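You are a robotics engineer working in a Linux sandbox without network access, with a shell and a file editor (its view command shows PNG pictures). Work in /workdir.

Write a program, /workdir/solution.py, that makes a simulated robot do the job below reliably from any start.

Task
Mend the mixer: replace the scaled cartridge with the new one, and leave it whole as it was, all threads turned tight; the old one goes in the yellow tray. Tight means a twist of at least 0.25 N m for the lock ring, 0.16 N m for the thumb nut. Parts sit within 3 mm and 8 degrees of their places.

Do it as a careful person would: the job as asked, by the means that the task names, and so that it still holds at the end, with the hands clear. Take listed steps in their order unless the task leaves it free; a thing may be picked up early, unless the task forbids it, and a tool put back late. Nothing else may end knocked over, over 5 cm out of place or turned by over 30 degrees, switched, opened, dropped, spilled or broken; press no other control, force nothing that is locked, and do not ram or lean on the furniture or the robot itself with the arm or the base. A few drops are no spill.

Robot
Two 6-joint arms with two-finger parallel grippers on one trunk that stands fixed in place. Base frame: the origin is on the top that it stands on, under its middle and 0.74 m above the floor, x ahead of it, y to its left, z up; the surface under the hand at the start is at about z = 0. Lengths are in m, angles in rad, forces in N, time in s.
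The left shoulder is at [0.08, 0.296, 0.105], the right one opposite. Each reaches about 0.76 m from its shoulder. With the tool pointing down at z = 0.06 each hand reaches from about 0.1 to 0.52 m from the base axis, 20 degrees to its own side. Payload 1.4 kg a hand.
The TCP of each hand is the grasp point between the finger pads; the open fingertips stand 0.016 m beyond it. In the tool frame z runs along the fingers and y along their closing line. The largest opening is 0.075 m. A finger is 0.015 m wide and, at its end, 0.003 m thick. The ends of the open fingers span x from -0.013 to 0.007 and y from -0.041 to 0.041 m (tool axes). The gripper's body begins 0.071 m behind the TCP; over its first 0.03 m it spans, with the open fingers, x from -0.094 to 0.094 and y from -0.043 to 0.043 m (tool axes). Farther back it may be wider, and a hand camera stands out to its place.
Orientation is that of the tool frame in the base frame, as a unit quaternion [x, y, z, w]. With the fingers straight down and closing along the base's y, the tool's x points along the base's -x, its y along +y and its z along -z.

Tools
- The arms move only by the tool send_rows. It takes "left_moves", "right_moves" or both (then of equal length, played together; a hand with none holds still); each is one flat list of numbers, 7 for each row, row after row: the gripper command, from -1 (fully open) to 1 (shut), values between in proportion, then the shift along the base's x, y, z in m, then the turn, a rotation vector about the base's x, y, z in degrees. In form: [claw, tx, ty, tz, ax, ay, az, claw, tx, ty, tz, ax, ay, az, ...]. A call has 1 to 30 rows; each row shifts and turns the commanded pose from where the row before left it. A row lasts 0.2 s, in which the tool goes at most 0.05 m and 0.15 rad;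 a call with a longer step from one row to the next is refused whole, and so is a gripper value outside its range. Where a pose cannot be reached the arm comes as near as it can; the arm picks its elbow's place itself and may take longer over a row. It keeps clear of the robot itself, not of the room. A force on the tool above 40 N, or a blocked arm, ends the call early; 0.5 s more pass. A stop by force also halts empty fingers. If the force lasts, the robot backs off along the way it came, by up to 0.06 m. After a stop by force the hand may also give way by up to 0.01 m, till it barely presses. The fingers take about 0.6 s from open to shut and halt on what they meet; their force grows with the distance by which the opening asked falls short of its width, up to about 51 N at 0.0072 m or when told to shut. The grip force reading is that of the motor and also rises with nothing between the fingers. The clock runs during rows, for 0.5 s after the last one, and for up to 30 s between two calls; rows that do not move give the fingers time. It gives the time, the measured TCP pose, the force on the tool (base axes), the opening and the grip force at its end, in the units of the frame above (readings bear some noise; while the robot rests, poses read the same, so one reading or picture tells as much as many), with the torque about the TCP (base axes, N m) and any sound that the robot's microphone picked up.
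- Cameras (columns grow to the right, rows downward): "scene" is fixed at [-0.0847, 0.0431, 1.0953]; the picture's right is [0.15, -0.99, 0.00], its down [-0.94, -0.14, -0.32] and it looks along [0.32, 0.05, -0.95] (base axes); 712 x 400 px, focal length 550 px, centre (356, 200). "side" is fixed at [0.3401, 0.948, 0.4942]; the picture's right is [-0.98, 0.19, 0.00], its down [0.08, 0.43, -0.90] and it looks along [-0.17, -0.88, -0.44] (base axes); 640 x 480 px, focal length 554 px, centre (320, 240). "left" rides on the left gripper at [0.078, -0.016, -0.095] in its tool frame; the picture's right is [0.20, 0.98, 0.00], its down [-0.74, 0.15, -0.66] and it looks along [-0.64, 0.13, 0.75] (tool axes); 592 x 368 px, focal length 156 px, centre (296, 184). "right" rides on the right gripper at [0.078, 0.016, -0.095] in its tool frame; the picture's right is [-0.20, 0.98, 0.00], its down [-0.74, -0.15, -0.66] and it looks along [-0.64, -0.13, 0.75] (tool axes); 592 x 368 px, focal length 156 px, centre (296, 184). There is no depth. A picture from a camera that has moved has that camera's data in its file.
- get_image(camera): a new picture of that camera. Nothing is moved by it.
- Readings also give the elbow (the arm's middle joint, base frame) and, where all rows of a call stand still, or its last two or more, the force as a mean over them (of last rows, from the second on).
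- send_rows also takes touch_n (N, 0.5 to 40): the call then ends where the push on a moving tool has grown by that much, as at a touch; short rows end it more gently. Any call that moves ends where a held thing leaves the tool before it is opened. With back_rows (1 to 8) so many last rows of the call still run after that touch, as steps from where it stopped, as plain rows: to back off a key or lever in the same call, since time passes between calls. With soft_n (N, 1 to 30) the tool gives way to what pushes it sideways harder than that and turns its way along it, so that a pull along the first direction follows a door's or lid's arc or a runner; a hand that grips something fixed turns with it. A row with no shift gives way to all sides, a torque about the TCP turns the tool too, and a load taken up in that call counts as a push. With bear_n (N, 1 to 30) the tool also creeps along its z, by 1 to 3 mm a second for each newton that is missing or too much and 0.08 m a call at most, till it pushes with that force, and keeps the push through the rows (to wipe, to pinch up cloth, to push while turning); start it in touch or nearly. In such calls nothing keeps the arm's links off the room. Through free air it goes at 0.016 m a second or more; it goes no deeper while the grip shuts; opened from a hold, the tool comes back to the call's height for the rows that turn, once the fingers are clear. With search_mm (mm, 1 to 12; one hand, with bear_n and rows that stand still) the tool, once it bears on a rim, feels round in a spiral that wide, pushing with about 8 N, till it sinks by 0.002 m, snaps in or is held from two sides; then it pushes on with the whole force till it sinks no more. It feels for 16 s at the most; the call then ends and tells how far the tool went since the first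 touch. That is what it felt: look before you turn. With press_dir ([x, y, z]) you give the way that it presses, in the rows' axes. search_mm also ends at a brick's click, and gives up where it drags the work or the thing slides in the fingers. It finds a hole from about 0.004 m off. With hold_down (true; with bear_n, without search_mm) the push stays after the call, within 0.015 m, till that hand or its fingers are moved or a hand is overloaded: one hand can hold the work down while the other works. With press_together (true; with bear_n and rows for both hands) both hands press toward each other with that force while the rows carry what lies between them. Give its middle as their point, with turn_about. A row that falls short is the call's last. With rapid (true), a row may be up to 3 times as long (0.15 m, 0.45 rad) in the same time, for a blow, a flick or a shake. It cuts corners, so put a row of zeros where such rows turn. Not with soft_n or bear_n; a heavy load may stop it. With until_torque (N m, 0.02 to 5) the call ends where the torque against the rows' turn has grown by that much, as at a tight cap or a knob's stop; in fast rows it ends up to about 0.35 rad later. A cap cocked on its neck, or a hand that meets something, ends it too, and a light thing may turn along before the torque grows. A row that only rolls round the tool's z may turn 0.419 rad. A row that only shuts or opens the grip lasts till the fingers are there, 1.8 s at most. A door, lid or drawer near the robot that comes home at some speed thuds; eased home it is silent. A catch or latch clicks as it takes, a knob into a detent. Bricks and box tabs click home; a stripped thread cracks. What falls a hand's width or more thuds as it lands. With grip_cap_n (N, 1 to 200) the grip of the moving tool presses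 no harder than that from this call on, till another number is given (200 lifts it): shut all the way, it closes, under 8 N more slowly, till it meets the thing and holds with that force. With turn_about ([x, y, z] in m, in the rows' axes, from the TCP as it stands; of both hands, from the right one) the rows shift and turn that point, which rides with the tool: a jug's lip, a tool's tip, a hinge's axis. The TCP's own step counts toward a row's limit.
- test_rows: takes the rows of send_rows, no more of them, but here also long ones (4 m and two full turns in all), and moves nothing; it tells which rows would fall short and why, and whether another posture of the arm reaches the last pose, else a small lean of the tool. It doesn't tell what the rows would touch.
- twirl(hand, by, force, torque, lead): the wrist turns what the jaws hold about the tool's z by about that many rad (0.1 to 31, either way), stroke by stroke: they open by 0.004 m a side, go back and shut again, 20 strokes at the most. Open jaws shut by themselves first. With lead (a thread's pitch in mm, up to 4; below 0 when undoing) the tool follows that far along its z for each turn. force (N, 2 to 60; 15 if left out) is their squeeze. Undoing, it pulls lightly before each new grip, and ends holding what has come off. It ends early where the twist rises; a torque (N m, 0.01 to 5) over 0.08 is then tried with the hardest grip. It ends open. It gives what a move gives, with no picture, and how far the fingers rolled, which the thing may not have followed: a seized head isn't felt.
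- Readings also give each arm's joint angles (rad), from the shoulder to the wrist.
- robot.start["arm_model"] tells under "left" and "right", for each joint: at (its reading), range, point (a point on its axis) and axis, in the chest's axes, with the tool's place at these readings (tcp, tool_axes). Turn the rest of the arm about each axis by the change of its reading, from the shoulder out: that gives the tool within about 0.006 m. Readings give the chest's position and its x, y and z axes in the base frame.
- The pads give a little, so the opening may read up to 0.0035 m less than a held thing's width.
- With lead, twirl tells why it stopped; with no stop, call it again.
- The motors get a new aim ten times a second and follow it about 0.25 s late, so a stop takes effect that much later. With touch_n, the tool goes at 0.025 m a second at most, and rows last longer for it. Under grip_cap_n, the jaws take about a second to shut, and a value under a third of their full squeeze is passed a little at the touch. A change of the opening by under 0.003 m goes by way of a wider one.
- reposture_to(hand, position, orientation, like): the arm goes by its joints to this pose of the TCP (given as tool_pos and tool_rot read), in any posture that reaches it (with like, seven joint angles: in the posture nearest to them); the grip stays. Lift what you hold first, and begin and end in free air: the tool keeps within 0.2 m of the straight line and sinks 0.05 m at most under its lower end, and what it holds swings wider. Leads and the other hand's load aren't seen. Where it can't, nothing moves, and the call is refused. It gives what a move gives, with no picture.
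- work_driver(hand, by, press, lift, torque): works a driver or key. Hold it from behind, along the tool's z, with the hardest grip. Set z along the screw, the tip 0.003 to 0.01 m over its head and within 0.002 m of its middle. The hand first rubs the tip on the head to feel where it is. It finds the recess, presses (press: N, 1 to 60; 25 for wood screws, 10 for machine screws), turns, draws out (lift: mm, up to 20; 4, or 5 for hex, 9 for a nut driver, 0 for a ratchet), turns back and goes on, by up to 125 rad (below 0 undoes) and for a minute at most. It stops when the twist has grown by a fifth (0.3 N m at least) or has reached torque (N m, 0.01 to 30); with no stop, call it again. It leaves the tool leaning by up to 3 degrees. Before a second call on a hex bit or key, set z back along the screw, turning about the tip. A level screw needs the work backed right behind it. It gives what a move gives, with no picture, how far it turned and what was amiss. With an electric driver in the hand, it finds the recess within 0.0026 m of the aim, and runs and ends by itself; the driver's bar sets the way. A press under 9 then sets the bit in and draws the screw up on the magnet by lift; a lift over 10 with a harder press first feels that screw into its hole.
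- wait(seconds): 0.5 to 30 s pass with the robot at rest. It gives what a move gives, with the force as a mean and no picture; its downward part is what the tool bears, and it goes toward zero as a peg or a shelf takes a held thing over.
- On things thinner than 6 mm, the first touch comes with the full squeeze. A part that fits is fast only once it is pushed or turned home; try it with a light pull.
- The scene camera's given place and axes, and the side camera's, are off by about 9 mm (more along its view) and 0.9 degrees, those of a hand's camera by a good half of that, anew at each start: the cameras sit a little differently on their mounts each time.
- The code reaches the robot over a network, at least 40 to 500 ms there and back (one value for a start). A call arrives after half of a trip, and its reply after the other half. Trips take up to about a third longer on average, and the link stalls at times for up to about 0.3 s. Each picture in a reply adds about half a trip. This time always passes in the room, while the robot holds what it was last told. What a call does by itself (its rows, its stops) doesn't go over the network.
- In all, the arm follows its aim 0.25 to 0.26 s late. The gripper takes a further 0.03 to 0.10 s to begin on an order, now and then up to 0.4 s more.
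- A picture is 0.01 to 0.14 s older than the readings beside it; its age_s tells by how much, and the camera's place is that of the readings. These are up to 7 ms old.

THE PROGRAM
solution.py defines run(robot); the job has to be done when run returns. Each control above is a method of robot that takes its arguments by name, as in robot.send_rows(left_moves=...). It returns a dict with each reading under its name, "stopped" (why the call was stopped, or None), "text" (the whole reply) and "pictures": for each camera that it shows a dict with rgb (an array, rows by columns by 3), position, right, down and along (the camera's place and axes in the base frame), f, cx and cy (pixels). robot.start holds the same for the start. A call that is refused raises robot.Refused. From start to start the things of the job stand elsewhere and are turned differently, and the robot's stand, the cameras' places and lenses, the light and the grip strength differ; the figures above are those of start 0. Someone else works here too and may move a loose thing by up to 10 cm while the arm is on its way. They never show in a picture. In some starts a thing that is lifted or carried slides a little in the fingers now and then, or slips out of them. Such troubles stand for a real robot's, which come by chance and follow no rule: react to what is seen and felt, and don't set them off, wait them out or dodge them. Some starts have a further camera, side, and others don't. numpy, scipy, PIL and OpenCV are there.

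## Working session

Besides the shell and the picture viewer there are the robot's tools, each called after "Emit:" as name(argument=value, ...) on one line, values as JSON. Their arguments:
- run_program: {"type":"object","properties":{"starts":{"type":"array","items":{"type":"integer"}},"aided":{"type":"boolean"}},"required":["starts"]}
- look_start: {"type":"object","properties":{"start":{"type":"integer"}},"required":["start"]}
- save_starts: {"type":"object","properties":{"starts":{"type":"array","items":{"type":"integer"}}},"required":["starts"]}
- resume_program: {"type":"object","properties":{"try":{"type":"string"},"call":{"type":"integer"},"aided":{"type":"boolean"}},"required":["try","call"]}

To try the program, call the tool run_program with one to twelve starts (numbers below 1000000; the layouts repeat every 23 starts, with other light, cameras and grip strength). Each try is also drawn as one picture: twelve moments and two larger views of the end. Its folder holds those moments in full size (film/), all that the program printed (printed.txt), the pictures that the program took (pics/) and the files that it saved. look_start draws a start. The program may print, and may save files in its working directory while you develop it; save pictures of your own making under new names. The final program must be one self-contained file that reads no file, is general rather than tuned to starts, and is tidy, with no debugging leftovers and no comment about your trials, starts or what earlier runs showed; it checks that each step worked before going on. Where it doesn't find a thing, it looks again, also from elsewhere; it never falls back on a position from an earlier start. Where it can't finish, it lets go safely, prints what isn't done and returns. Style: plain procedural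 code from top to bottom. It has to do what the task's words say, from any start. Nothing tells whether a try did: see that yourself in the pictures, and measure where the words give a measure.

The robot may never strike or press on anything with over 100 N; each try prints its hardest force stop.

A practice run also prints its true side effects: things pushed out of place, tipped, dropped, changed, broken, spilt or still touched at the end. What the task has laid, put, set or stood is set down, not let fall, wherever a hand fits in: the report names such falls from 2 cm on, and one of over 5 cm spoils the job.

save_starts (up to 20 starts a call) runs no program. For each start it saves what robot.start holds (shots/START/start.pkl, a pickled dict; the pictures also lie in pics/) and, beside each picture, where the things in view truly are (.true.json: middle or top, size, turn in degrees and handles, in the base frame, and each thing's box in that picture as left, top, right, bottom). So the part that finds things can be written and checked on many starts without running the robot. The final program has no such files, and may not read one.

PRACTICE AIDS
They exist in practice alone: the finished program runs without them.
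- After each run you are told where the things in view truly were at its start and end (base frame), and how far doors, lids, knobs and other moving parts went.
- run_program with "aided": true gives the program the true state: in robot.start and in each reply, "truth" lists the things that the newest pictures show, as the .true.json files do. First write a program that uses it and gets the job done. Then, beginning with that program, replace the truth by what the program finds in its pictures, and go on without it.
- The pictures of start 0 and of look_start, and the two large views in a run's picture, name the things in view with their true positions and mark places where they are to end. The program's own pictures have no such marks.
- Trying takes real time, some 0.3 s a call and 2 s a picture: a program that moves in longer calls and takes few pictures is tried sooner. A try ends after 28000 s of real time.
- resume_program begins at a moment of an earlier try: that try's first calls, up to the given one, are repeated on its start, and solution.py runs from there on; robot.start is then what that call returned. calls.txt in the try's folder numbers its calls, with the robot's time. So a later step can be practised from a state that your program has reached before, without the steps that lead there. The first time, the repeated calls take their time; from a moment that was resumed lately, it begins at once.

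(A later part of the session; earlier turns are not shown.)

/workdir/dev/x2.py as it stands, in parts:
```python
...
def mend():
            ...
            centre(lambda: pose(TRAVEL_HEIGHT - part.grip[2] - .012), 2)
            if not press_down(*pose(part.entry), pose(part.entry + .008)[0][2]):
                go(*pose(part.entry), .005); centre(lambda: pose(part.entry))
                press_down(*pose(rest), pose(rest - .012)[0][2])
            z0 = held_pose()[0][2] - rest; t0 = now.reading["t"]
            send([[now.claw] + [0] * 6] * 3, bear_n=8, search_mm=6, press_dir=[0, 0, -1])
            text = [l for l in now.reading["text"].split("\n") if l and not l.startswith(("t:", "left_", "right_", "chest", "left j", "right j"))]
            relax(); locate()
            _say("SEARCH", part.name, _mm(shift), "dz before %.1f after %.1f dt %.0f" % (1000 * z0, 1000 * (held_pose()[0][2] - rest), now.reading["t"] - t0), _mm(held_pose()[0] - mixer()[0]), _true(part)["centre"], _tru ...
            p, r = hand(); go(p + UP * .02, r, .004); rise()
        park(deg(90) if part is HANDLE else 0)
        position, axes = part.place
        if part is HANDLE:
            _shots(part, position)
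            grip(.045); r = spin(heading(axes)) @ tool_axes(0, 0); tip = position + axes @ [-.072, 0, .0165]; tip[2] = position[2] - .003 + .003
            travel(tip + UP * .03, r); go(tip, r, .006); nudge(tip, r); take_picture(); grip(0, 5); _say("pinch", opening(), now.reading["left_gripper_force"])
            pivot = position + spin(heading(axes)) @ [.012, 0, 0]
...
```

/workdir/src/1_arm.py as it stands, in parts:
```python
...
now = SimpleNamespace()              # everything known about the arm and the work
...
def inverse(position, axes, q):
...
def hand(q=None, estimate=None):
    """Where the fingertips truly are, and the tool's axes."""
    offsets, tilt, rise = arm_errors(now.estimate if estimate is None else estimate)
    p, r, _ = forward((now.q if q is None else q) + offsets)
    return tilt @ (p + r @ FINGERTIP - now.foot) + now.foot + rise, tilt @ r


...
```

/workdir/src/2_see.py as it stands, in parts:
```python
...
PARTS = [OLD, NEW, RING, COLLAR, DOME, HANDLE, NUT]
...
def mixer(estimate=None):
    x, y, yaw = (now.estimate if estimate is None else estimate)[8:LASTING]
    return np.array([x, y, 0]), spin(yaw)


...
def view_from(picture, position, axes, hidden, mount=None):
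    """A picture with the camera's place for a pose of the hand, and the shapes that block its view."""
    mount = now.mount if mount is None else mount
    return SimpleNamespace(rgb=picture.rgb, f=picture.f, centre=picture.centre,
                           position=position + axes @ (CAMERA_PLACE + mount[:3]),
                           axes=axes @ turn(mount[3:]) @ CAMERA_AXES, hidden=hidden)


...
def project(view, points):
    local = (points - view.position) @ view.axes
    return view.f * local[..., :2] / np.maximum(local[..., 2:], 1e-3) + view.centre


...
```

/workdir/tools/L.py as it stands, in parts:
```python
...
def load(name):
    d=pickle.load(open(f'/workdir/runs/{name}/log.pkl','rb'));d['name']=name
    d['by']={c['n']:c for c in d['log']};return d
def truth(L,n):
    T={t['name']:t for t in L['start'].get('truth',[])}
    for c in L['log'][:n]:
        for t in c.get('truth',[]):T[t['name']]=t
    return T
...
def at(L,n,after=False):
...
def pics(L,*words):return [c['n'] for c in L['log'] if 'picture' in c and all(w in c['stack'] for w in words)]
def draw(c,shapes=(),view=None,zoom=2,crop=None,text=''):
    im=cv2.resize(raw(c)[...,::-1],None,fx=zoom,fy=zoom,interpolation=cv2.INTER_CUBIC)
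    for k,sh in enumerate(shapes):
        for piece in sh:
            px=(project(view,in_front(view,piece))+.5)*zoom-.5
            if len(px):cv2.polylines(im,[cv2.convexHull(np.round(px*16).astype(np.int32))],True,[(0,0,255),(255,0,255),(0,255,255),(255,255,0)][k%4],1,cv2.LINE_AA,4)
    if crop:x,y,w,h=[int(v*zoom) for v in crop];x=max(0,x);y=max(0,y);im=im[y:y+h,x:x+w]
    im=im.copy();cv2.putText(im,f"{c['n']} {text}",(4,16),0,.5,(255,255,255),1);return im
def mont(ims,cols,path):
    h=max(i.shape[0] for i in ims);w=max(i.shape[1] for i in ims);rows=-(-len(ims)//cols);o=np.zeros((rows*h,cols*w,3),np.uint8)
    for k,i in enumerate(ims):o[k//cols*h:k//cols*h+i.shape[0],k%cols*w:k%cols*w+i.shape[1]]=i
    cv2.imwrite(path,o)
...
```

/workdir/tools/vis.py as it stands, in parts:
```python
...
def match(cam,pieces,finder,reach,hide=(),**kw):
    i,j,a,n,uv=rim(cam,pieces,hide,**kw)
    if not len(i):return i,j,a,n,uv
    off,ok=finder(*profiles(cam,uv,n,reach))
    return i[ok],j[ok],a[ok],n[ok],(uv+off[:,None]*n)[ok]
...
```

```bash
cd /workdir; for s in 0 1 12; do grep -h "SEARCH" runs/027_start$s/trace.txt | cut -c6-420 | sed 's/SEARCH //; s/dz before//' ; done | cut -c1-330
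```

```text
 thumb nut [2.5,0.4,0.0]  5.4 after 6.4 dt 18 [4.6,-0.0,156.4] [0.244, 0.199, 0.164] 4 ['the left tool went since the first touch: [0.0, -0.0012, 0.0002]']
 thumb nut [3.4,1.0,0.0]  5.4 after 6.3 dt 18 [3.9,0.7,156.3] [0.244, 0.2, 0.164] 4 ['the left tool went since the first touch: [0.0, -0.0014, 0.0001]']
 thumb nut [1.0,4.4,0.0]  5.2 after 6.0 dt 18 [2.6,2.8,156.0] [0.242, 0.203, 0.164] 4 ['the left tool went since the first touch: [0.0002, -0.0015, 0.0001]']
 handle [1.4,2.1,0.0]  16.8 after -1.8 dt 14 [-0.9,-0.3,124.2] [0.208, 0.2, 0.134] 4 ['the left tool went since the first touch: [-0.0018, -0.0027, -0.0186]', 'stopped in row 3 (left hand): it sank and bears again, or is held from two sides; the commanded pose is now the measured one']
 handle [3.5,-0.4,0.0]  15.2 after -2.2 dt 6 [-1.1,-0.3,123.8] [0.208, 0.2, 0.135] 3 ['the left tool went since the first touch: [-0.0017, -0.002, -0.0166]', 'stopped in row 3 (left hand): it sank and bears again, or is held from two sides; the commanded pose is now the measured one']
 handle [1.0,-4.4,0.0]  -2.6 after -1.8 dt 18 [-0.7,0.1,124.2] [0.208, 0.199, 0.134] 6 ['the left tool went since the first touch: [0.0001, -0.0012, 0.0]']
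 cover dome [-2.4,0.7,0.0]  15.0 after 2.1 dt 8 [0.0,0.4,94.1] [0.24, 0.2, 0.111] 4 ['the left tool went since the first touch: [0.0037, -0.0012, -0.014]', 'stopped in row 3 (left hand): it sank and bears again, or is held from two sides; the commanded pose is now the measured one']
 cover dome [-2.7,2.2,0.0]  14.4 after 13.3 dt 18 [0.8,0.3,105.3] [0.238, 0.201, 0.122] 10 ['the left tool went since the first touch: [0.0026, -0.0008, -0.003]']
 cover dome [2.8,-3.5,0.0]  15.5 after 2.7 dt 8 [0.3,-0.0,94.7] [0.241, 0.199, 0.112] 6 ['the left tool went since the first touch: [-0.0001, 0.0023, -0.0132]', 'stopped in row 3 (left hand): it sank and bears again, or is held from two sides; the commanded pose is now the measured one']
 limit collar [-2.5,0.3,0.0]  12.9 after 0.4 dt 6 [-0.1,0.0,112.4] [0.24, 0.2, 0.117] 2 ['the left tool went since the first touch: [0.0022, -0.0005, -0.0133]', 'stopped in row 3 (left hand): it sank and bears again, or is held from two sides; the commanded pose is now the measured one']
 limit collar [-2.9,-1.9,0.0]  13.2 after 1.0 dt 16 [0.4,-0.1,113.0] [0.24, 0.2, 0.118] 5 ['the left tool went since the first touch: [0.0025, 0.0021, -0.0132]', 'stopped in row 3 (left hand): it sank and bears again, or is held from two sides; the commanded pose is now the measured one']
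 limit collar [-4.5,0.0,0.0]  13.0 after 0.8 dt 16 [0.5,0.1,112.8] [0.24, 0.2, 0.117] 5 ['the left tool went since the first touch: [0.0035, 0.0008, -0.0131]', 'stopped in row 3 (left hand): it sank and bears again, or is held from two sides; the commanded pose is now the measured one']
 lock ring [-2.5,-0.3,0.0]  4.7 after -1.0 dt 8 [-0.5,1.0,97.0] [0.24, 0.2, 0.106] 0 ['the left tool went since the first touch: [0.0034, -0.0007, -0.0063]', 'stopped in row 3 (left hand): it sank and bears again, or is held from two sides; the commanded pose is now the measured one']
 lock ring [-2.5,-2.4,0.0]  15.6 after 5.5 dt 5 [-3.4,-1.7,103.5] [0.237, 0.198, 0.112] 1 ['the left tool went since the first touch: [0.0013, -0.0013, -0.0103]', 'stopped in row 3 (left hand): it sank and bears again, or is held from two sides; the commanded pose is now the measured one']
 lock ring [0.9,-4.4,0.0]  4.4 after 4.8 dt 18 [-0.8,-3.0,102.8] [0.24, 0.197, 0.112] 1 ['the left tool went since the first touch: [0.001, 0.0, -0.0005]']
 old cartridge [-2.0,-1.5,0.0]  33.2 after 0.4 dt 18 [1.4,-0.4,70.4] [0.239, 0.201, 0.114] 2 ['the left tool went since the first touch: [0.0044, 0.002, -0.0335]', 'stopped in row 3 (left hand): it sank and bears again, or is held from two sides; the commanded pose is now the measured one']
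 old cartridge [-2.6,-2.3,0.0]  33.2 after 34.4 dt 18 [-0.5,-2.9,104.4] [0.236, 0.196, 0.148] 4 ['the left tool went since the first touch: [0.0007, -0.0032, 0.0004]']
 old cartridge [4.4,-1.0,0.0]  0.0 after 0.5 dt 18 [-0.7,1.8,70.5] [0.238, 0.199, 0.114] 3 ['the left tool went since the first touch: [-0.0015, -0.0015, 0.0]']
 thumb nut [-1.2,2.2,0.0]  5.5 after -0.2 dt 8 [-0.4,-0.1,149.8] [0.34, 0.15, 0.158] 0 ['the left tool went since the first touch: [0.0017, -0.0024, -0.0062]', 'stopped in row 3 (left hand): it sank and bears again, or is held from two sides; the commanded pose is now the measured one']
 thumb nut [-0.5,3.5,0.0]  5.6 after 5.9 dt 18 [1.3,2.2,155.9] [0.342, 0.152, 0.164] 3 ['the left tool went since the first touch: [0.0003, -0.0013, -0.0001]']
 thumb nut [-2.6,3.7,0.0]  5.6 after 5.7 dt 18 [-3.0,3.5,155.7] [0.337, 0.153, 0.164] 3 ['the left tool went since the first touch: [0.0002, -0.0013, -0.0002]']
 handle [-0.9,2.3,0.0]  16.3 after 7.8 dt 8 [-0.4,-0.3,133.8] [0.308, 0.151, 0.144] 6 ['the left tool went since the first touch: [0.0013, -0.0021, -0.0096]', 'stopped in row 3 (left hand): it sank and bears again, or is held from two sides; the commanded pose is now the measured one']
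 handle [-3.5,-0.6,0.0]  25.2 after 20.5 dt 5 [-7.4,0.0,146.5] [0.302, 0.151, 0.157] 13 ['the left tool went since the first touch: [-0.0011, -0.0007, -0.0051]', 'stopped in row 3 (left hand): it sank and bears again, or is held from two sides; the commanded pose is now the measured one']
 handle [3.3,3.1,0.0]  22.6 after 5.4 dt 5 [-0.2,-0.5,131.4] [0.309, 0.15, 0.142] 14 ['the left tool went since the first touch: [-0.0008, -0.0045, -0.0176]', 'stopped in row 3 (left hand): it sank and bears again, or is held from two sides; the commanded pose is now the measured one']
 cover dome [-2.0,-1.6,0.0]  15.5 after -1.1 dt 7 [-0.6,0.4,90.9] [0.34, 0.15, 0.109] 0 ['the left tool went since the first touch: [0.002, 0.0017, -0.0171]', 'heard: snap', 'stopped in row 3 (left hand): it sank and bears again, or is held from two sides; the commanded pose is now the measured one']
 cover dome [-2.7,2.2,0.0]  13.9 after 1.6 dt 4 [-1.1,0.6,93.6] [0.339, 0.15, 0.111] 6 ['the left tool went since the first touch: [0.0023, -0.0025, -0.0126]', 'stopped in row 3 (left hand): it sank and bears again, or is held from two sides; the commanded pose is now the measured one']
 cover dome [3.9,-2.3,0.0]  15.3 after 15.7 dt 18 [5.5,-3.7,107.7] [0.346, 0.146, 0.126] 2 ['the left tool went since the first touch: [0.0013, -0.0002, -0.0003]']
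 limit collar [-2.3,-1.0,0.0]  -1.0 after -0.1 dt 18 [0.0,0.0,111.9] [0.34, 0.15, 0.116] 0 ['the left tool went since the first touch: [0.0, -0.0004, 0.0002]']
 limit collar [-1.6,3.1,0.0]  12.5 after -0.8 dt 12 [-0.4,0.2,111.2] [0.34, 0.15, 0.116] 0 ['the left tool went since the first touch: [0.0011, -0.0032, -0.0141]', 'stopped in row 3 (left hand): it sank and bears again, or is held from two sides; the commanded pose is now the measured one']
 limit collar [-3.4,2.9,0.0]  12.9 after -0.4 dt 14 [-0.1,0.2,111.6] [0.34, 0.15, 0.116] 0 ['the left tool went since the first touch: [0.0019, -0.0026, -0.0136]', 'stopped in row 3 (left hand): it sank and bears again, or is held from two sides; the commanded pose is now the measured one']
 lock ring [2.1,1.3,0.0]  -1.2 after -2.9 dt 18 [0.1,0.0,95.1] [0.34, 0.15, 0.106] 0 ['the left tool went since the first touch: [0.0002, -0.0003, -0.0021]']
 lock ring [2.1,-2.8,0.0]  -3.4 after -4.5 dt 18 [0.3,0.2,93.5] [0.34, 0.15, 0.106] 0 ['the left tool went since the first touch: [0.0002, -0.0003, -0.0015]']
 lock ring [0.9,-4.4,0.0]  2.2 after 1.7 dt 18 [0.6,-4.1,99.7] [0.34, 0.146, 0.112] 2 ['the left tool went since the first touch: [0.0017, -0.0004, -0.0005]']
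 old cartridge [-1.3,2.1,0.0]  -0.9 after -0.4 dt 18 [1.0,-0.4,69.6] [0.338, 0.149, 0.114] 2 ['the left tool went since the first touch: [-0.0006, -0.0018, 0.0]']
 old cartridge [-1.0,-3.4,0.0]  32.9 after 33.4 dt 18 [0.1,-4.9,103.4] [0.337, 0.144, 0.147] 2 ['the left tool went since the first touch: [0.0004, -0.0023, 0.0001]']
 old cartridge [-1.7,-4.2,0.0]  33.0 after 33.5 dt 18 [-1.6,-4.4,103.5] [0.336, 0.144, 0.147] 2 ['the left tool went since the first touch: [0.0, -0.0019, 0.0003]']
 thumb nut [2.4,0.8,0.0]  4.9 after 6.4 dt 18 [3.8,-0.0,156.4] [0.344, 0.149, 0.164] 2 ['the left tool went since the first touch: [0.0008, -0.0008, 0.0]']
 thumb nut [2.4,-2.6,0.0]  5.3 after 6.4 dt 18 [4.5,-3.6,156.4] [0.344, 0.146, 0.164] 2 ['the left tool went since the first touch: [0.0009, -0.0007, -0.0001]']
 thumb nut [0.8,-4.4,0.0]  5.5 after 6.2 dt 18 [3.4,-5.7,156.2] [0.343, 0.144, 0.164] 2 ['the left tool went since the first touch: [0.0009, -0.0007, -0.0002]']
 handle [0.3,-2.5,0.0]  -1.6 after -0.6 dt 18 [0.1,0.2,125.4] [0.308, 0.149, 0.136] 3 ['the left tool went since the first touch: [0.0005, -0.0006, -0.0001]']
 handle [0.5,3.5,0.0]  15.5 after -0.8 dt 4 [-0.2,0.3,125.2] [0.309, 0.15, 0.136] 1 ['the left tool went since the first touch: [-0.0003, -0.002, -0.0166]', 'stopped in row 3 (left hand): it sank and bears again, or is held from two sides; the commanded pose is now the measured one']
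 handle [2.9,3.5,0.0]  15.4 after -0.7 dt 16 [-0.3,0.2,125.3] [0.308, 0.15, 0.135] 3 ['the left tool went since the first touch: [-0.0024, -0.0025, -0.0184]', 'stopped in row 3 (left hand): it sank and bears again, or is held from two sides; the commanded pose is now the measured one']
 cover dome [-0.4,-2.5,0.0]  16.2 after -0.1 dt 6 [0.2,0.3,91.9] [0.34, 0.15, 0.109] 0 ['the left tool went since the first touch: [0.0005, 0.0029, -0.0175]', 'heard: snap', 'stopped in row 3 (left hand): it sank and bears again, or is held from two sides; the commanded pose is now the measured one']
 cover dome [-1.8,-3.0,0.0]  16.1 after 16.7 dt 18 [0.9,-4.0,108.7] [0.341, 0.145, 0.126] 3 ['the left tool went since the first touch: [0.0016, -0.0001, -0.0006]']
 cover dome [-3.8,-2.4,0.0]  16.6 after 16.8 dt 18 [-1.6,-3.4,108.8] [0.338, 0.146, 0.126] 2 ['the left tool went since the first touch: [0.0014, -0.0006, -0.0013]']
 limit collar [-0.4,2.5,0.0]  12.0 after 0.1 dt 14 [-0.2,0.6,112.1] [0.34, 0.15, 0.117] 3 ['the left tool went since the first touch: [0.0018, -0.0024, -0.0134]', 'stopped in row 3 (left hand): it sank and bears again, or is held from two sides; the commanded pose is now the measured one']
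 limit collar [-3.3,1.2,0.0]  12.0 after -0.6 dt 11 [0.2,0.9,111.4] [0.34, 0.15, 0.117] 0 ['the left tool went since the first touch: [0.0041, -0.0003, -0.0138]', 'stopped in row 3 (left hand): it sank and bears again, or is held from two sides; the commanded pose is now the measured one']
 limit collar [4.0,2.2,0.0]  12.1 after 13.7 dt 18 [3.2,1.9,125.7] [0.343, 0.151, 0.131] 2 ['the left tool went since the first touch: [-0.0001, -0.0006, 0.0002]']
 lock ring [-1.7,1.8,0.0]  3.6 after -1.1 dt 5 [0.6,0.0,96.9] [0.34, 0.15, 0.106] 0 ['the left tool went since the first touch: [0.0025, -0.0021, -0.006]', 'stopped in row 3 (left hand): it sank and bears again, or is held from two sides; the commanded pose is now the measured one']
 lock ring [2.8,-2.1,0.0]  -1.9 after -2.9 dt 18 [1.3,0.0,95.1] [0.34, 0.15, 0.106] 0 ['the left tool went since the first touch: [0.0003, -0.0004, -0.002]']
 lock ring [-3.6,-2.7,0.0]  14.0 after 2.7 dt 11 [-1.2,0.2,100.7] [0.338, 0.15, 0.112] 3 ['the left tool went since the first touch: [0.0023, 0.0027, -0.012]', 'stopped in row 3 (left hand): it sank and bears again, or is held from two sides; the commanded pose is now the measured one']
 old cartridge [-2.0,-1.4,0.0]  -2.6 after -0.7 dt 18 [1.3,0.5,69.3] [0.337, 0.149, 0.114] 3 ['the left tool went since the first touch: [-0.0007, -0.0013, 0.0002]']
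 old cartridge [3.2,1.5,0.0]  -2.9 after -1.4 dt 18 [0.5,-0.3,68.6] [0.338, 0.149, 0.113] 1 ['the left tool went since the first touch: [-0.001, -0.0017, 0.0001]']
 old cartridge [4.0,2.2,0.0]  -2.7 after -1.4 dt 18 [0.3,-0.5,68.6] [0.338, 0.149, 0.113] 0 ['the left tool went since the first touch: [-0.0009, -0.0017, -0.0002]']
```

```bash
cd /workdir; for s in 0 1 3 8 12 13; do echo "== $s"; grep -h "gripped\| put \|POSE\|!!" runs/027_start$s/trace.txt | grep -v "since the first" | cut -c6-150 | awk '{printf "%s | ", $0} /POSE/{print ""}' | sed 's/  */ /g; s/\([0-9]\.[0-9]\{4\}\)[0-9]*/\1/g'; done | grep -v "^ POSE" | head -70
```

```text
== 0
 !! ['mend', 'go', 'follow', 'send'] None ['the left forearm leant on something, up to 7 N'] | !! ['mend', 'go', 'follow', 'send'] None ['the left forearm leant on something, up to 8 N'] | !! ['mend', 'grip', 'follow', 'send'] None ['the left forearm leant on something, up to 4 N'] | gripped 0.0237 [0.8,1.1,5.9] [ 0.1 -0.6 -0.2] | put 0.0237 [-0.2,0.7,0.8] [ 0.4 -0.3 0.2] 83 | POSE thumb nut [0.233, 0.547, 0.012] 51.0 87 | 
 gripped 0.0234 [-0.2,-0.5,3.0] [-0.2 0. -0.1] | put 0.0234 [0.7,-0.7,0.3] [ 0.3 -0.1 -0.2] 169 | POSE thumb nut [0.236, 0.547, 0.008] 99.0 180 | 
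 !! ['take_off', 'go', 'follow', 'send'] None ['heard: pop'] | POSE cover dome [0.084, 0.581, 0.017] 29.0 0 | 
 gripped 0.0529 [-0.1,1.3,0.7] [ 0.2 -0.3 0.3] | put 0.0529 [0.1,0.6,-5.6] [ 0.2 -0.2 0.3] 83 | POSE cover dome [0.038, 0.58, 0.017] 147.0 180 | 
 gripped 0.0001 [2.0,2.2,0.0] [ 0.6 -0.6 0.1] | put 0.0001 [4.1,-2.1,6.6] [-0.2 -1.2 0.2] 172 | POSE cover dome [0.037, 0.58, 0.017] 146.0 180 | 
 gripped 0.0276 [1.3,0.2,4.6] [0.1 0.2 0. ] | put 0.0276 [-1.1,-0.9,-0.8] [ 0.1 0.4 -0.2] 83 | POSE limit collar [0.202, 0.632, 0.015] 67.0 90 | 
 gripped 0.0279 [0.1,1.0,0.6] [0.5 0.4 0.2] | put 0.0279 [-0.9,-0.4,2.8] [ 0.2 0.2 -0.1] 173 | POSE limit collar [0.201, 0.631, 0.005] 126.0 180 | 
 gripped 0.0467 [-0.4,-0.1,6.5] [0. 0.2 0.3] | put 0.0471 [-4.3,-4.7,6.3] [-1.6 0.2 0.1] 82 | POSE lock ring [0.345, 0.516, 0.008] 156.0 180 | 
 gripped 0.0 [-0.3,1.8,0.1] [ 0.6 0.3 -0.2] | put 0.0 [-3.3,-3.4,6.9] [-0.9 0.2 -0. ] 180 | POSE lock ring [0.345, 0.516, 0.008] 156.0 180 | 
 gripped 0.0318 [8.5,2.8,24.8] [ 0.9 -3.7 1.2] | put 0.0306 [-0.3,-0.8,-3.3] [-0. 0.2 -0.1] 0 | !! ['mend', 'grip', 'follow', 'send'] None ['heard: thud'] | POSE old cartridge [0.162, 0.542, 0.043] -23.0 0 | 
 gripped 0.0366 [-0.6,-0.7,-1.8] [-0.1 0. 0.4] | put 0.0365 [2.9,-1.7,2.5] [-0.6 -1. 0.1] 85 | POSE old cartridge [0.141, 0.547, 0.018] 67.0 90 | 
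 gripped 0.0368 [-0.4,-0.2,-0.8] [ 0.1 0.4 -0.1] | put 0.0368 [-2.4,0.5,0.0] [ 0.4 0.2 -0. ] 7 | POSE old cartridge [0.167, 0.536, 0.043] -21.0 0 | 
== 1
 gripped 0.0239 [-1.0,-0.3,5.4] [-0.2 -0. 0. ] | put 0.0239 [-0.9,-2.8,3.0] [-0.7 -0.2 0.6] 84 | POSE thumb nut [0.217, 0.538, 0.012] 52.0 87 | 
 gripped 0.0232 [0.2,-0.4,3.5] [-0.2 0.1 0.1] | put 0.0232 [-1.2,-2.3,3.2] [-0.4 0.3 0.3] 170 | POSE thumb nut [0.219, 0.535, 0.008] 101.0 180 | 
 !! ['mend', 'go', 'follow', 'send'] stopped in row 3 (left hand): the held thing left the tool; the commanded pose is now the measured one ['sto | POSE handle [0.035, 0.6, 0.007] 97.0 11 | 
 !! ['take_off', 'go', 'follow', 'send'] None ['heard: pop'] | !! ['mend', 'go', 'follow', 'send'] None ['heard: pop'] | POSE cover dome [0.313, 0.544, 0.017] -23.0 0 | 
 gripped 0.0523 [1.8,0.4,1.2] [-0.1 -0.8 0.3] | put 0.0523 [-0.3,-1.9,1.8] [-0.4 -0.2 0.3] 83 | POSE cover dome [0.281, 0.577, 0.017] 110.0 180 | 
 gripped 0.0002 [0.6,-0.3,1.1] [-0.1 -0.4 0.1] | put 0.0002 [0.9,-2.6,1.4] [-0.3 -0.6 0.3] 180 | POSE cover dome [0.281, 0.577, 0.017] 110.0 180 | 
 gripped 0.0 [-0.8,-2.7,5.8] [-0.6 -0.2 0.2] | put 0.0 [-0.9,-1.3,0.5] [ 0.4 -0.2 0.1] 0 | POSE limit collar [0.34, 0.15, 0.116] -90.0 0 | 
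 gripped 0.0001 [-0.3,-8.1,14.5] [-2.5 0. 0.6] | put 0.0001 [0.7,-0.8,6.0] [-0.2 -0.7 -0.3] 0 | POSE limit collar [0.161, 0.637, 0.005] -2.0 0 | 
 gripped 0.0481 [-0.8,2.2,8.5] [ 0.4 0.5 -0.2] | put 0.0457 [0.7,-5.7,5.1] [-2.5 0.3 2.1] 0 | !! ['mend', 'grip', 'follow', 'send'] None ['heard: thud'] | POSE lock ring [0.095, 0.534, 0.008] -36.0 0 | 
 gripped 0.0453 [1.2,1.9,0.0] [ 0.2 -0.1 -0.2] | !! ['press_down', 'go', 'follow', 'send'] stopped in row 1 (left hand): the held thing left the tool; the commanded pose is now the measured one | put 0.0001 [-3.0,4.0,19.1] [-0.1 0.1 0.7] 0 | POSE lock ring [0.112, 0.524, 0.008] -33.0 0 | 
 gripped 0.0362 [0.1,0.2,1.1] [ 0.5 -0.3 -0.1] | put 0.0362 [-2.7,0.8,0.2] [0.6 0.2 0. ] 84 | POSE old cartridge [0.386, 0.413, 0.018] 24.0 90 | 
 gripped 0.0336 [-0.5,-0.2,0.5] [-0.2 0. 0.2] | put 0.0336 [-1.1,-2.2,0.4] [-0.5 0. 0.2] 6 | POSE old cartridge [0.37, 0.434, 0.043] -56.0 0 | 
 gripped 0.0337 [0.8,1.6,1.1] [ 0.4 -0.2 -0. ] | put 0.0337 [-2.5,1.0,0.6] [ 0.3 0.3 -0. ] 84 | POSE old cartridge [0.373, 0.408, 0.016] 23.0 90 | 
== 3
 !! ['mend', 'go', 'follow', 'send'] None ['the left forearm leant on something, up to 15 N'] | gripped 0.0239 [-0.4,-1.0,5.1] [-0.2 -0.2 -0.1] | put 0.0239 [-1.3,-1.2,2.2] [0. 0.1 0.1] 83 | POSE thumb nut [0.229, 0.543, 0.012] 52.0 87 | 
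 gripped 0.0233 [-0.2,-0.9,4.3] [-0.1 -0.2 0.1] | put 0.0233 [-0.5,-1.2,3.4] [-0.5 -0.2 0.4] 170 | POSE thumb nut [0.233, 0.545, 0.008] 100.0 180 | 
 !! ['mend', 'grip', 'follow', 'send'] None ['heard: thud'] | POSE handle [-0.18, 0.634, -0.73] 101.0 180 | 
 !! ['take_off', 'go', 'follow', 'send'] None ['heard: pop'] | !! ['press_down', 'go', 'follow', 'send'] None ['heard: snap'] | !! ['mend', 'go', 'follow', 'send'] None ['heard: pop'] | !! ['press_down', 'go', 'follow', 'send'] None ['heard: snap'] | POSE cover dome [0.06, 0.581, 0.017] 39.0 0 | 
 gripped 0.0524 [-1.0,-0.8,3.2] [-0.3 0.1 -0. ] | put 0.0524 [0.8,-1.5,4.2] [-0.4 -0.2 0. ] 83 | POSE cover dome [0.011, 0.581, 0.017] 139.0 180 | 
 gripped 0.0002 [0.1,1.0,-0.4] [ 0.2 -0.3 0.3] | put 0.0002 [3.6,-1.5,-0.8] [ 0.2 -0.8 0. ] 180 | POSE cover dome [0.009, 0.582, 0.017] 138.0 180 | 
 gripped 0.028 [-0.1,-1.2,4.4] [-0.5 0.1 0.1] | put 0.028 [-1.4,-2.0,-0.9] [-0.3 0.4 -0.1] 83 | POSE limit collar [0.175, 0.624, 0.015] -111.0 90 | 
 gripped 0.028 [-0.3,0.9,0.1] [ 0.4 0.3 -0.5] | put 0.028 [-0.7,0.0,4.0] [ 0.3 -0.1 0.2] 173 | POSE limit collar [0.171, 0.622, 0.005] 165.0 180 | 
 !! ['mend', 'go', 'follow', 'send'] None ['the left forearm leant on something, up to 10 N'] | !! ['mend', 'go', 'follow', 'send'] None ['the left forearm leant on something, up to 6 N'] | gripped 0.047 [1.3,0.9,6.6] [ 0.4 -1.1 0.1] | put 0.047 [-1.7,0.8,2.6] [ 0.2 -0.1 0.3] 83 | POSE lock ring [0.296, 0.573, 0.008] 136.0 180 | 
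 gripped 0.0001 [2.6,0.2,-0.2] [ 0.1 -0.7 0.2] | put 0.0001 [0.1,-1.7,-0.3] [-0.1 -0.2 0. ] 180 | POSE lock ring [0.295, 0.573, 0.008] 134.0 180 | 
 gripped 0.0364 [8.9,-1.5,17.4] [-1.2 -4.1 1.4] | put 0.0364 [-0.7,-2.1,1.6] [-1.9 0.9 -2.5] 87 | POSE old cartridge [0.171, 0.53, 0.017] 70.0 90 | 
 gripped 0.0338 [1.4,0.9,-1.0] [-0.1 -0.4 -0.2] | put 0.0338 [2.0,-3.1,2.1] [-0.9 -0.7 -0. ] 6 | POSE old cartridge [0.147, 0.542, 0.043] 0.0 0 | 
 gripped 0.0334 [0.2,0.2,0.2] [ 0. 0.2 -0.1] | put 0.0334 [-2.6,-0.4,-0.6] [ 0. 0.6 -0.2] 84 | POSE old cartridge [0.171, 0.526, 0.017] 72.0 90 | 
== 8
 gripped 0.0231 [-1.6,-0.2,4.0] [-0. 0. 0.1] | put 0.0231 [0.5,-2.6,-1.1] [-0.5 -0.2 0. ] 83 | POSE thumb nut [0.218, 0.55, 0.012] 54.0 87 | 
 gripped 0.0232 [0.5,-0.2,1.9] [-0.1 -0. -0.3] | put 0.0232 [-1.1,-1.0,-0.9] [-0.3 0.1 0.5] 169 | POSE thumb nut [0.221, 0.547, 0.008] 104.0 180 | 
 !! ['close_on', 'grip', 'follow', 'send'] None ['heard: pop'] | !! ['press_down', 'go', 'follow', 'send'] None ['heard: snap'] | !! ['mend', 'go', 'follow', 'send'] None ['heard: pop'] | !! ['press_down', 'go', 'follow', 'send'] None ['heard: snap'] | !! ['mend', 'go', 'follow', 'send'] None ['heard: pop'] | POSE cover dome [0.081, 0.581, 0.017] 19.0 0 | 
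 gripped 0.0 [7.7,3.1,18.1] [ 0.3 -4.1 2. ] | put 0.0 [-0.3,-0.6,-12.7] [ 0.2 -0.3 0. ] 0 | POSE cover dome [0.073, 0.637, 0.017] 41.0 0 | 
 gripped 0.0 [-0.7,2.1,1.1] [0.4 0. 0.1] | put 0.0 [0.4,-1.0,-14.2] [-0.1 -0.2 -0.1] 0 | POSE cover dome [0.07, 0.655, 0.017] 42.0 0 | 
 gripped 0.0284 [-0.5,-0.6,4.2] [-0.2 0.1 0. ] | put 0.0284 [-0.3,-1.9,-1.6] [ 0. 0.1 -0.5] 83 | POSE limit collar [0.319, 0.534, 0.015] 43.0 90 | 
 gripped 0.0279 [-0.2,0.5,0.2] [0.3 0.3 0.1] | put 0.0279 [-1.0,-0.1,3.8] [-0.2 0.1 -0.2] 173 | POSE limit collar [0.326, 0.542, 0.005] 78.0 180 | 
 gripped 0.0361 [1.1,-2.7,29.0] [-0.8 -0.6 0.8] | put 0.0349 [-0.1,-1.2,-14.1] [-0.1 -0.3 -0. ] 0 | POSE lock ring [0.182, 0.637, 0.008] -44.0 0 | 
 gripped 0.0 [0.5,-1.9,0.7] [-0.5 -0.1 0.2] | put 0.0 [-0.2,-0.9,4.1] [ 0.4 0.1 -0.1] 0 | POSE lock ring [0.183, 0.659, 0.008] -49.0 0 | 
 gripped 0.0363 [0.3,-0.3,-0.3] [-0.1 0. -0.2] | put 0.0363 [2.4,-0.8,-1.1] [-0.7 -1.1 0.5] 0 | POSE old cartridge [0.338, 0.199, 0.113] -90.0 0 | 
 gripped 0.0366 [-0.5,-0.1,-1.0] [ 0. 0.3 -0.3] | put 0.0366 [-4.3,0.0,1.1] [-0. 1.7 -0.6] 0 | POSE old cartridge [0.338, 0.199, 0.113] -90.0 0 | 
 gripped 0.034 [2.5,1.2,-0.1] [ 0.3 -0.7 0.1] | put 0.0341 [2.1,-2.1,2.6] [-1. -0.6 0.4] 0 | POSE old cartridge [0.338, 0.199, 0.113] -90.0 0 | 
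== 12
 gripped 0.0235 [0.6,-0.8,4.3] [-0.2 0.2 -0.1] | put 0.0235 [-0.7,-1.6,1.6] [-0. -0.1 -0.1] 83 | POSE thumb nut [0.241, 0.545, 0.012] 52.0 87 | 
 gripped 0.0234 [-0.4,-0.2,1.7] [ 0.2 0.2 -0.2] | put 0.0234 [-2.6,-1.7,3.0] [-0.2 0.6 -0.1] 170 | POSE thumb nut [0.238, 0.539, 0.008] 98.0 180 | 
 !! ['take_off', 'go', 'follow', 'send'] None ['heard: pop'] | !! ['mend', 'go', 'follow', 'send'] None ['heard: pop'] | POSE cover dome [0.062, 0.561, 0.017] 29.0 0 | 
 gripped 0.0528 [-0.1,0.2,-0.8] [ 0.2 0.4 -0.3] | put 0.0527 [0.4,-0.9,1.6] [-0.2 -0.3 0.1] 82 | POSE cover dome [0.105, 0.569, 0.017] 164.0 180 | 
 gripped 0.0 [-1.5,1.0,-1.1] [-0. 0.5 -0.3] | put 0.0 [-5.7,-2.5,3.4] [-0.5 1.6 -0.3] 170 | POSE cover dome [0.106, 0.568, 0.017] 159.0 180 | 
 gripped 0.0274 [-1.9,-0.5,3.4] [-0.5 0.3 0.3] | put 0.0274 [2.2,2.6,-0.4] [ 0.6 -1.1 0.4] 83 | POSE limit collar [0.328, 0.543, 0.015] 43.0 90 | 
 gripped 0.028 [0.9,-0.8,1.6] [-0.3 -0.6 0.2] | put 0.028 [0.1,-0.4,1.0] [0.4 0.1 0. ] 172 | POSE limit collar [0.334, 0.545, 0.005] 127.0 180 | 
 !! ['mend', 'go', 'follow', 'send'] None ['the left forearm leant on something, up to 9 N'] | !! ['mend', 'go', 'follow', 'send'] None ['the left forearm leant on something, up to 10 N'] | gripped 0.0469 [-0.9,0.1,8.0] [-0.2 0.2 -0.5] | put 0.0469 [-1.6,-0.4,3.5] [0.2 0.3 0.1] 82 | POSE lock ring [0.381, 0.477, 0.008] 135.0 180 | 
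 gripped 0.0001 [0.2,-0.7,0.6] [-0.4 -0.1 0.1] | put 0.0001 [0.5,-0.4,2.5] [-0.2 -0.7 0.4] 180 | POSE lock ring [0.381, 0.477, 0.008] 135.0 180 | 
 gripped 0.0333 [1.4,-0.5,0.5] [-0.6 -0.3 -0.3] | put 0.0333 [-0.6,-2.6,4.1] [-0.3 -0.1 0.3] 83 | POSE old cartridge [0.224, 0.614, 0.017] -120.0 90 | 
 gripped 0.0339 [0.3,-1.3,-0.2] [-0.2 0.3 -0.1] | put 0.0339 [-1.1,-0.1,2.7] [-0.1 0.2 0.2] 7 | POSE old cartridge [0.253, 0.599, 0.043] -51.0 0 | 
 gripped 0.0333 [0.6,-0.9,0.6] [-0.4 -0.4 0.1] | put 0.0333 [0.8,-1.8,-1.7] [-0.5 -0.3 0. ] 83 | POSE old cartridge [0.225, 0.613, 0.017] -122.0 90 | 
== 13
 gripped 0.0238 [-0.5,-1.6,4.8] [-0.4 0.2 0.2] | put 0.0238 [-1.4,-0.1,-1.1] [-0. 0.4 -0.2] 83 | POSE thumb nut [0.244, 0.547, 0.012] 52.0 87 | 
 gripped 0.0232 [1.2,-0.5,3.3] [-0.5 0.1 0. ] | put 0.0232 [-1.1,-0.7,3.2] [ 0.1 0.6 -0.5] 171 | POSE thumb nut [0.241, 0.547, 0.008] 97.0 180 | 
```

```bash
cd /workdir && for s in 0 3 8 12 13; do echo "== $s"; grep -h "pinch\| flip" runs/027_start$s/trace.txt | awk '/pinch/{print $3,$4} /flip/{printf "%s:w%.1f z%s t%s, ", $3,$4*1000,$7,$9}END{print ""}' | tr -d ']'; done; cat > v/a.py <<'E'
exec(open('tools/L.py').read())
ims=[]
import itertools
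NM={"old cartridge": "scaled cartridge", "handle": "mixer handle"}
order=['thumb nut','mixer handle','cover dome','limit collar','lock ring','scaled cartridge']
for name in ('027_start12','027_start13'):
    L=load(name)
    ns=pics(L,'_shots'); groups=[ns[i:i+4] for i in range(0,len(ns),4)]
    seen=set()
    for g in groups:
        at(L,g[0]); k=order[5-len(now.fitted)]
        t=truth(L,g[-1])[k]
        key=(k,round(t['tilt']/90))
        if key in seen or (name[-1]=='3' and k!='mixer handle'): continue
        seen.add(key)
        for n in (g[0],g[2],g[3]):
            pic=at(L,n); v=view_from(pic,*hand(),[]); px=project(v,np.array(t['centre']))
            ims.append(draw(L['by'][n],zoom=2,crop=(px[0]-50,px[1]-45,100,90),text=f"{k[-6:]} {t['tilt']}"))
mont(ims,9,'v/a.png')
E
python3 v/a.py
```

```text
== 0
0.0222 5.5
10:w22.2 z0.009 t4, 20:w22.2 z0.017 t8, 30:w22.1 z0.024 t17, 40:w22.2 z0.03 t26, 50:w22.2 z0.039 t30, 60:w22.2 z0.041 t44, 70:w22.2 z0.043 t49, 80:w22.2 z0.047 t54, 90:w22.1 z0.05 t57, 100:w22.1 z0.05 t58, 110:w22.1 z0.046 t58, 120:w22.1 z0.046 t58, 130:w22.2 z0.046 t58, 140:w22.1 z0.036 t35, 150:w22.1 z0.027 t25, 160:w22.2 z0.019 t17, 170:w22.2 z0.012 t5, 180:w22.2 z0.007 t10, 
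== 3
0.022 5.8
10:w21.9 z0.009 t3, 20:w21.9 z0.022 t2, 30:w21.9 z0.03 t10, 40:w21.9 z0.039 t15, 50:w21.9 z0.047 t20, 60:w21.9 z0.053 t23, 70:w21.9 z0.059 t25, 80:w21.9 z0.064 t26, 90:w21.9 z0.065 t27, 100:w21.9 z0.066 t28, 110:w21.9 z0.062 t29, 120:w21.9 z0.055 t29, 130:w21.9 z0.048 t29, 140:w21.9 z0.038 t30, 150:w21.9 z0.026 t30, 160:w21.9 z0.011 t30, 170:w21.9 z-0.003 t30, 180:w21.9 z-0.018 t30, 
== 8
0.0218 5.9
10:w21.8 z0.01 t0, 20:w21.8 z0.017 t9, 30:w21.7 z0.025 t18, 40:w21.8 z0.032 t29, 50:w21.7 z0.037 t36, 60:w21.8 z0.041 t44, 70:w21.7 z0.044 t52, 80:w21.8 z0.048 t63, 90:w21.7 z0.048 t64, 100:w21.7 z0.048 t65, 110:w21.7 z0.049 t71, 120:w21.8 z0.049 t80, 130:w22.0 z0.048 t90, 140:w21.9 z0.048 t95, 150:w21.9 z0.048 t108, 160:w21.6 z0.038 t138, 170:w22.0 z0.031 t152, 180:w21.8 z0.021 t165, 
== 12
0.0218 6.4
10:w21.8 z0.016 t9, 20:w21.8 z0.029 t8, 30:w21.8 z0.042 t7, 40:w21.8 z0.053 t5, 50:w21.8 z0.063 t4, 60:w21.8 z0.071 t2, 70:w21.8 z0.075 t1, 80:w21.8 z0.079 t3, 90:w21.8 z0.079 t5, 100:w21.8 z0.079 t7, 110:w21.8 z0.075 t9, 120:w21.8 z0.07 t10, 130:w21.8 z0.059 t12, 140:w21.8 z0.048 t13, 150:w21.8 z0.035 t13, 160:w21.8 z0.021 t14, 170:w21.8 z0.015 t6, 180:w21.8 z0.009 t5, 
== 13
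0.0221 6.0
10:w22.1 z0.018 t6, 20:w22.1 z0.026 t3, 30:w22.1 z0.034 t10, 40:w22.1 z0.042 t16, 50:w22.1 z0.051 t20, 60:w22.1 z0.057 t23, 70:w22.1 z0.063 t24, 80:w22.1 z0.067 t26, 90:w22.1 z0.066 t28, 100:w22.1 z0.064 t30, 110:w22.1 z0.061 t30, 120:w22.1 z0.056 t31, 130:w22.1 z0.045 t33, 140:w22.1 z0.035 t33, 150:w22.1 z0.022 t33, 160:w22.1 z0.009 t33, 170:w22.1 z-0.006 t33, 180:w22.1 z-0.021 t34, Traceback (most recent call last):
  File "/workdir/v/a.py", line 19, in <module>
    mont(ims,9,'v/a.png')
    ~~~~^^^^^^^^^^^^^^^^^
  File "<string>", line 39, in mont
ValueError: max() iterable argument is empty
```

View /workdir/v/a.png

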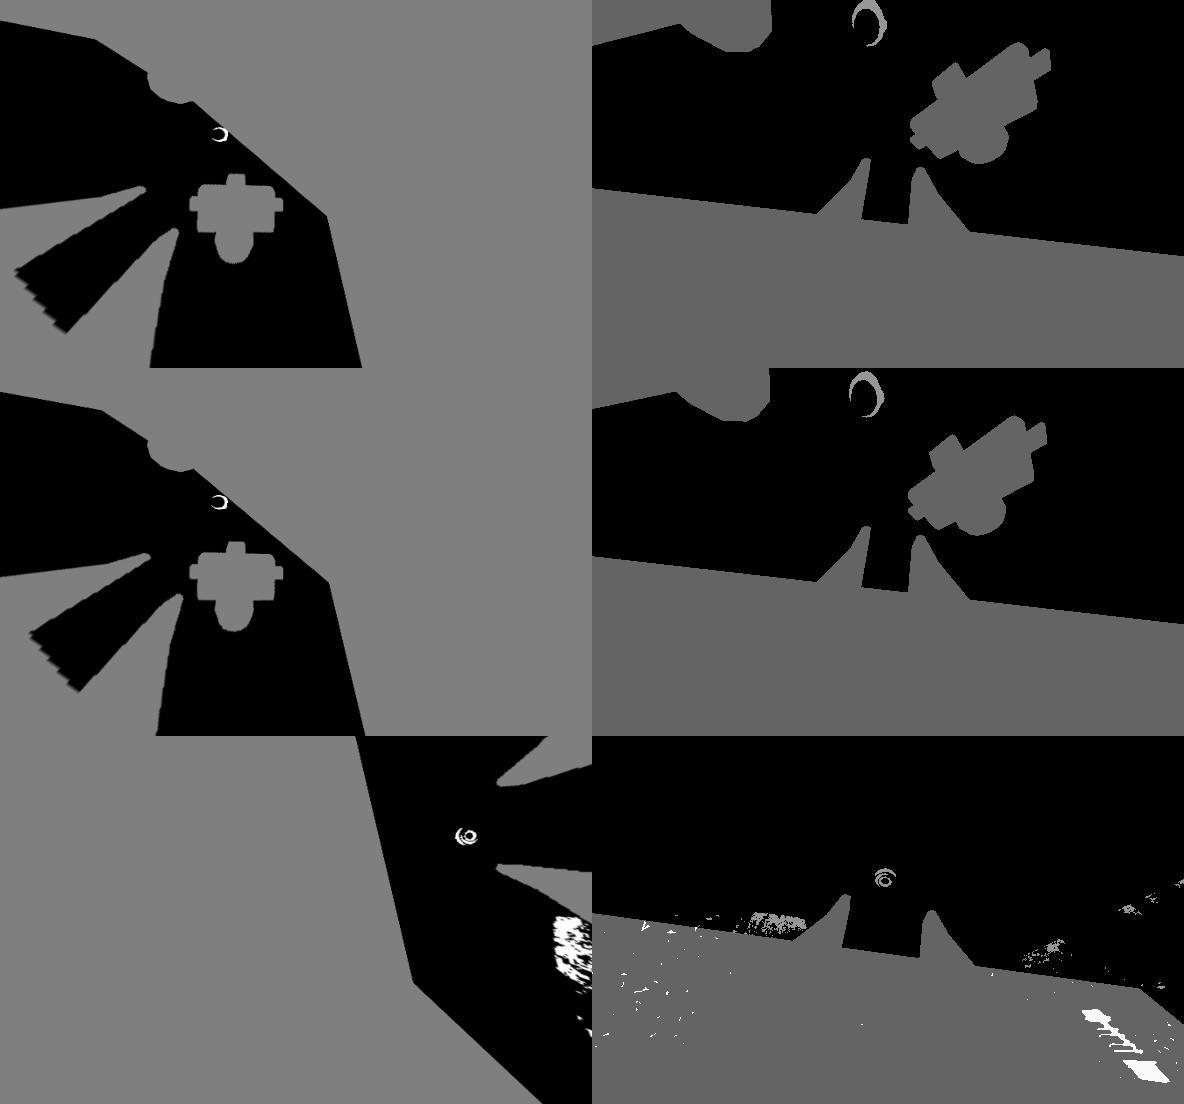

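```bash
cd /workdir && cat > tools/poses27.py <<'E'
# list of (run, [4 picture numbers], part name, truth) for the pose shots in run 027
import re
def poses27(starts=(0,1,3,8,12,13)):
    NM={"old cartridge": "scaled cartridge", "handle": "mixer handle"}
    for s in starts:
        name=f'027_start{s}';L=load(name);ps=pics(L)
        for l in open(f'/workdir/runs/{name}/trace.txt'):
            m=re.match(r'\s*(\d+)\s+POSE ([a-z ]+) \[',l)
            if m:
                n=int(m[1]);g=[p for p in ps if p<=n][-4:];k=NM.get(m[2],m[2])
                yield L,g,[p for p in PARTS if p.name==m[2]][0],truth(L,n)[k]
E
cat > v/a.py <<'E'
exec(open('tools/L.py').read());exec(open('tools/poses27.py').read())
ims=[];seen=set()
for L,g,part,t in poses27((12,13,8)):
        key=(part.name,round(t['tilt']/90))
        if key in seen: continue
        seen.add(key)
        for n in (g[0],g[2],g[3]):
            pic=at(L,n); v=view_from(pic,*hand(),[]); px=project(v,np.array(t['centre']))
            ims.append(draw(L['by'][n],zoom=2,crop=(px[0]-50,px[1]-45,100,90),text=f"{part.name[-6:]} {t['tilt']}"))
mont(ims,9,'v/a.png')
E
python3 v/a.py
```

```text
(no output)
```

View /workdir/v/a.png

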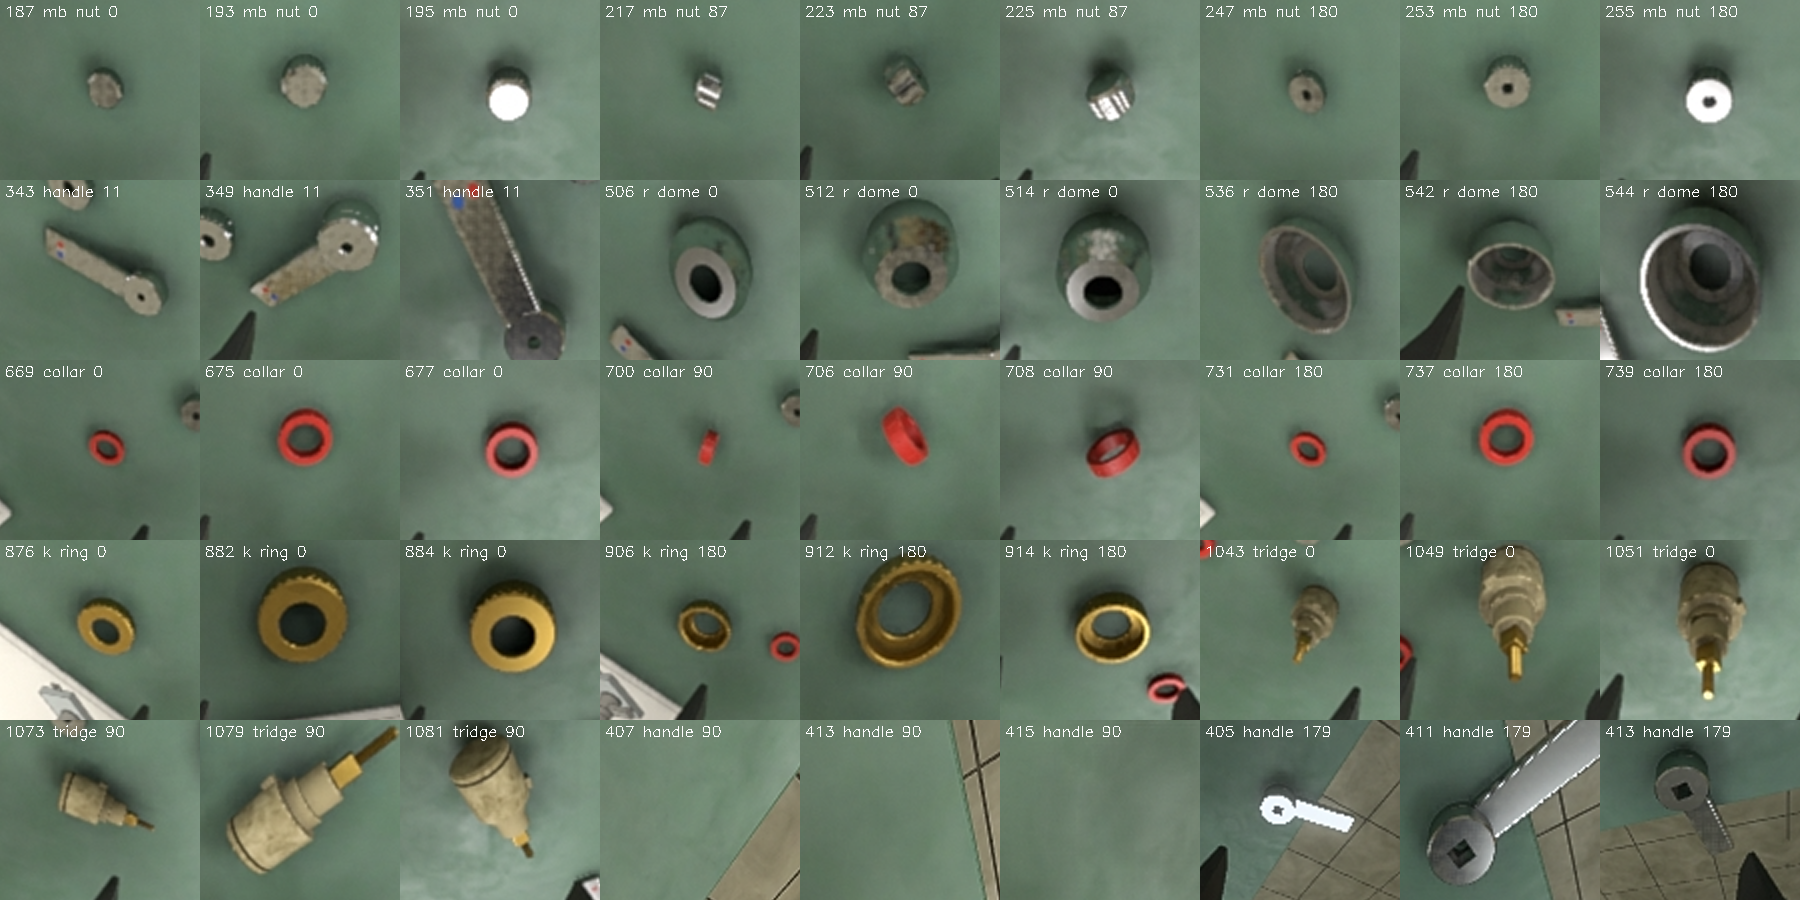

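```bash
cd /workdir
cat > tools/drops.py <<'E'
exec(open('/workdir/tools/L.py').read())
NM={"old cartridge": "scaled cartridge", "handle": "mixer handle"}
for name in sorted(os.path.basename(os.path.dirname(p)) for a in sys.argv[1:] for p in glob.glob(f'/workdir/runs/{a}*/log.pkl')):
    L=load(name);log=L['log']
    for i,c in enumerate(log):
        if c.get('stopped') and 'left the tool' in c['stopped'] and c['before'][0].get('held'):
            part=c['before'][0]['held'].part
            j=i
            while j>0 and 'close_on' not in log[j]['stack']:j-=1
            at(L,c['n']);now.q=inverse(np.array(c['left_tool_pos']),Rotation.from_quat(c['left_tool_rot']).as_matrix(),now.q)
            k=NM.get(part.name,part.name);ts=[t for d in log[i:i+8] for t in d.get('truth',[]) if t['name']==k]
            t=ts[-1] if ts else None
            print(name,c['n'],part.name,'/'.join(c['stack'][2:-2]),'hand-mixer',((hand()[0]-mixer()[0])*1000).round(),'lands',t and ((t['centre']-mixer()[0])*1000).round(),t and t['tilt'])
E
python3 tools/drops.py 024 025 027
```

```text
024_start20 111 thumb nut mend/park/free_spot/travel hand-mixer [-215.  398.  193.] lands [-148.  372.    8.] 0
025_start10 373 lock ring mend/put_on/pick_up/rise/go hand-mixer [-94. 418. 119.] lands [-82. 424.   8.] 0
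025_start10 566 handle mend/put_on/pick_up/rise/go hand-mixer [-297.  404.  143.] lands [-325.  332.   10.] 180
025_start7 332 lock ring mend/put_on/pick_up/rise/go hand-mixer [-74. 479.  82.] lands [-72. 479.   8.] 0
```

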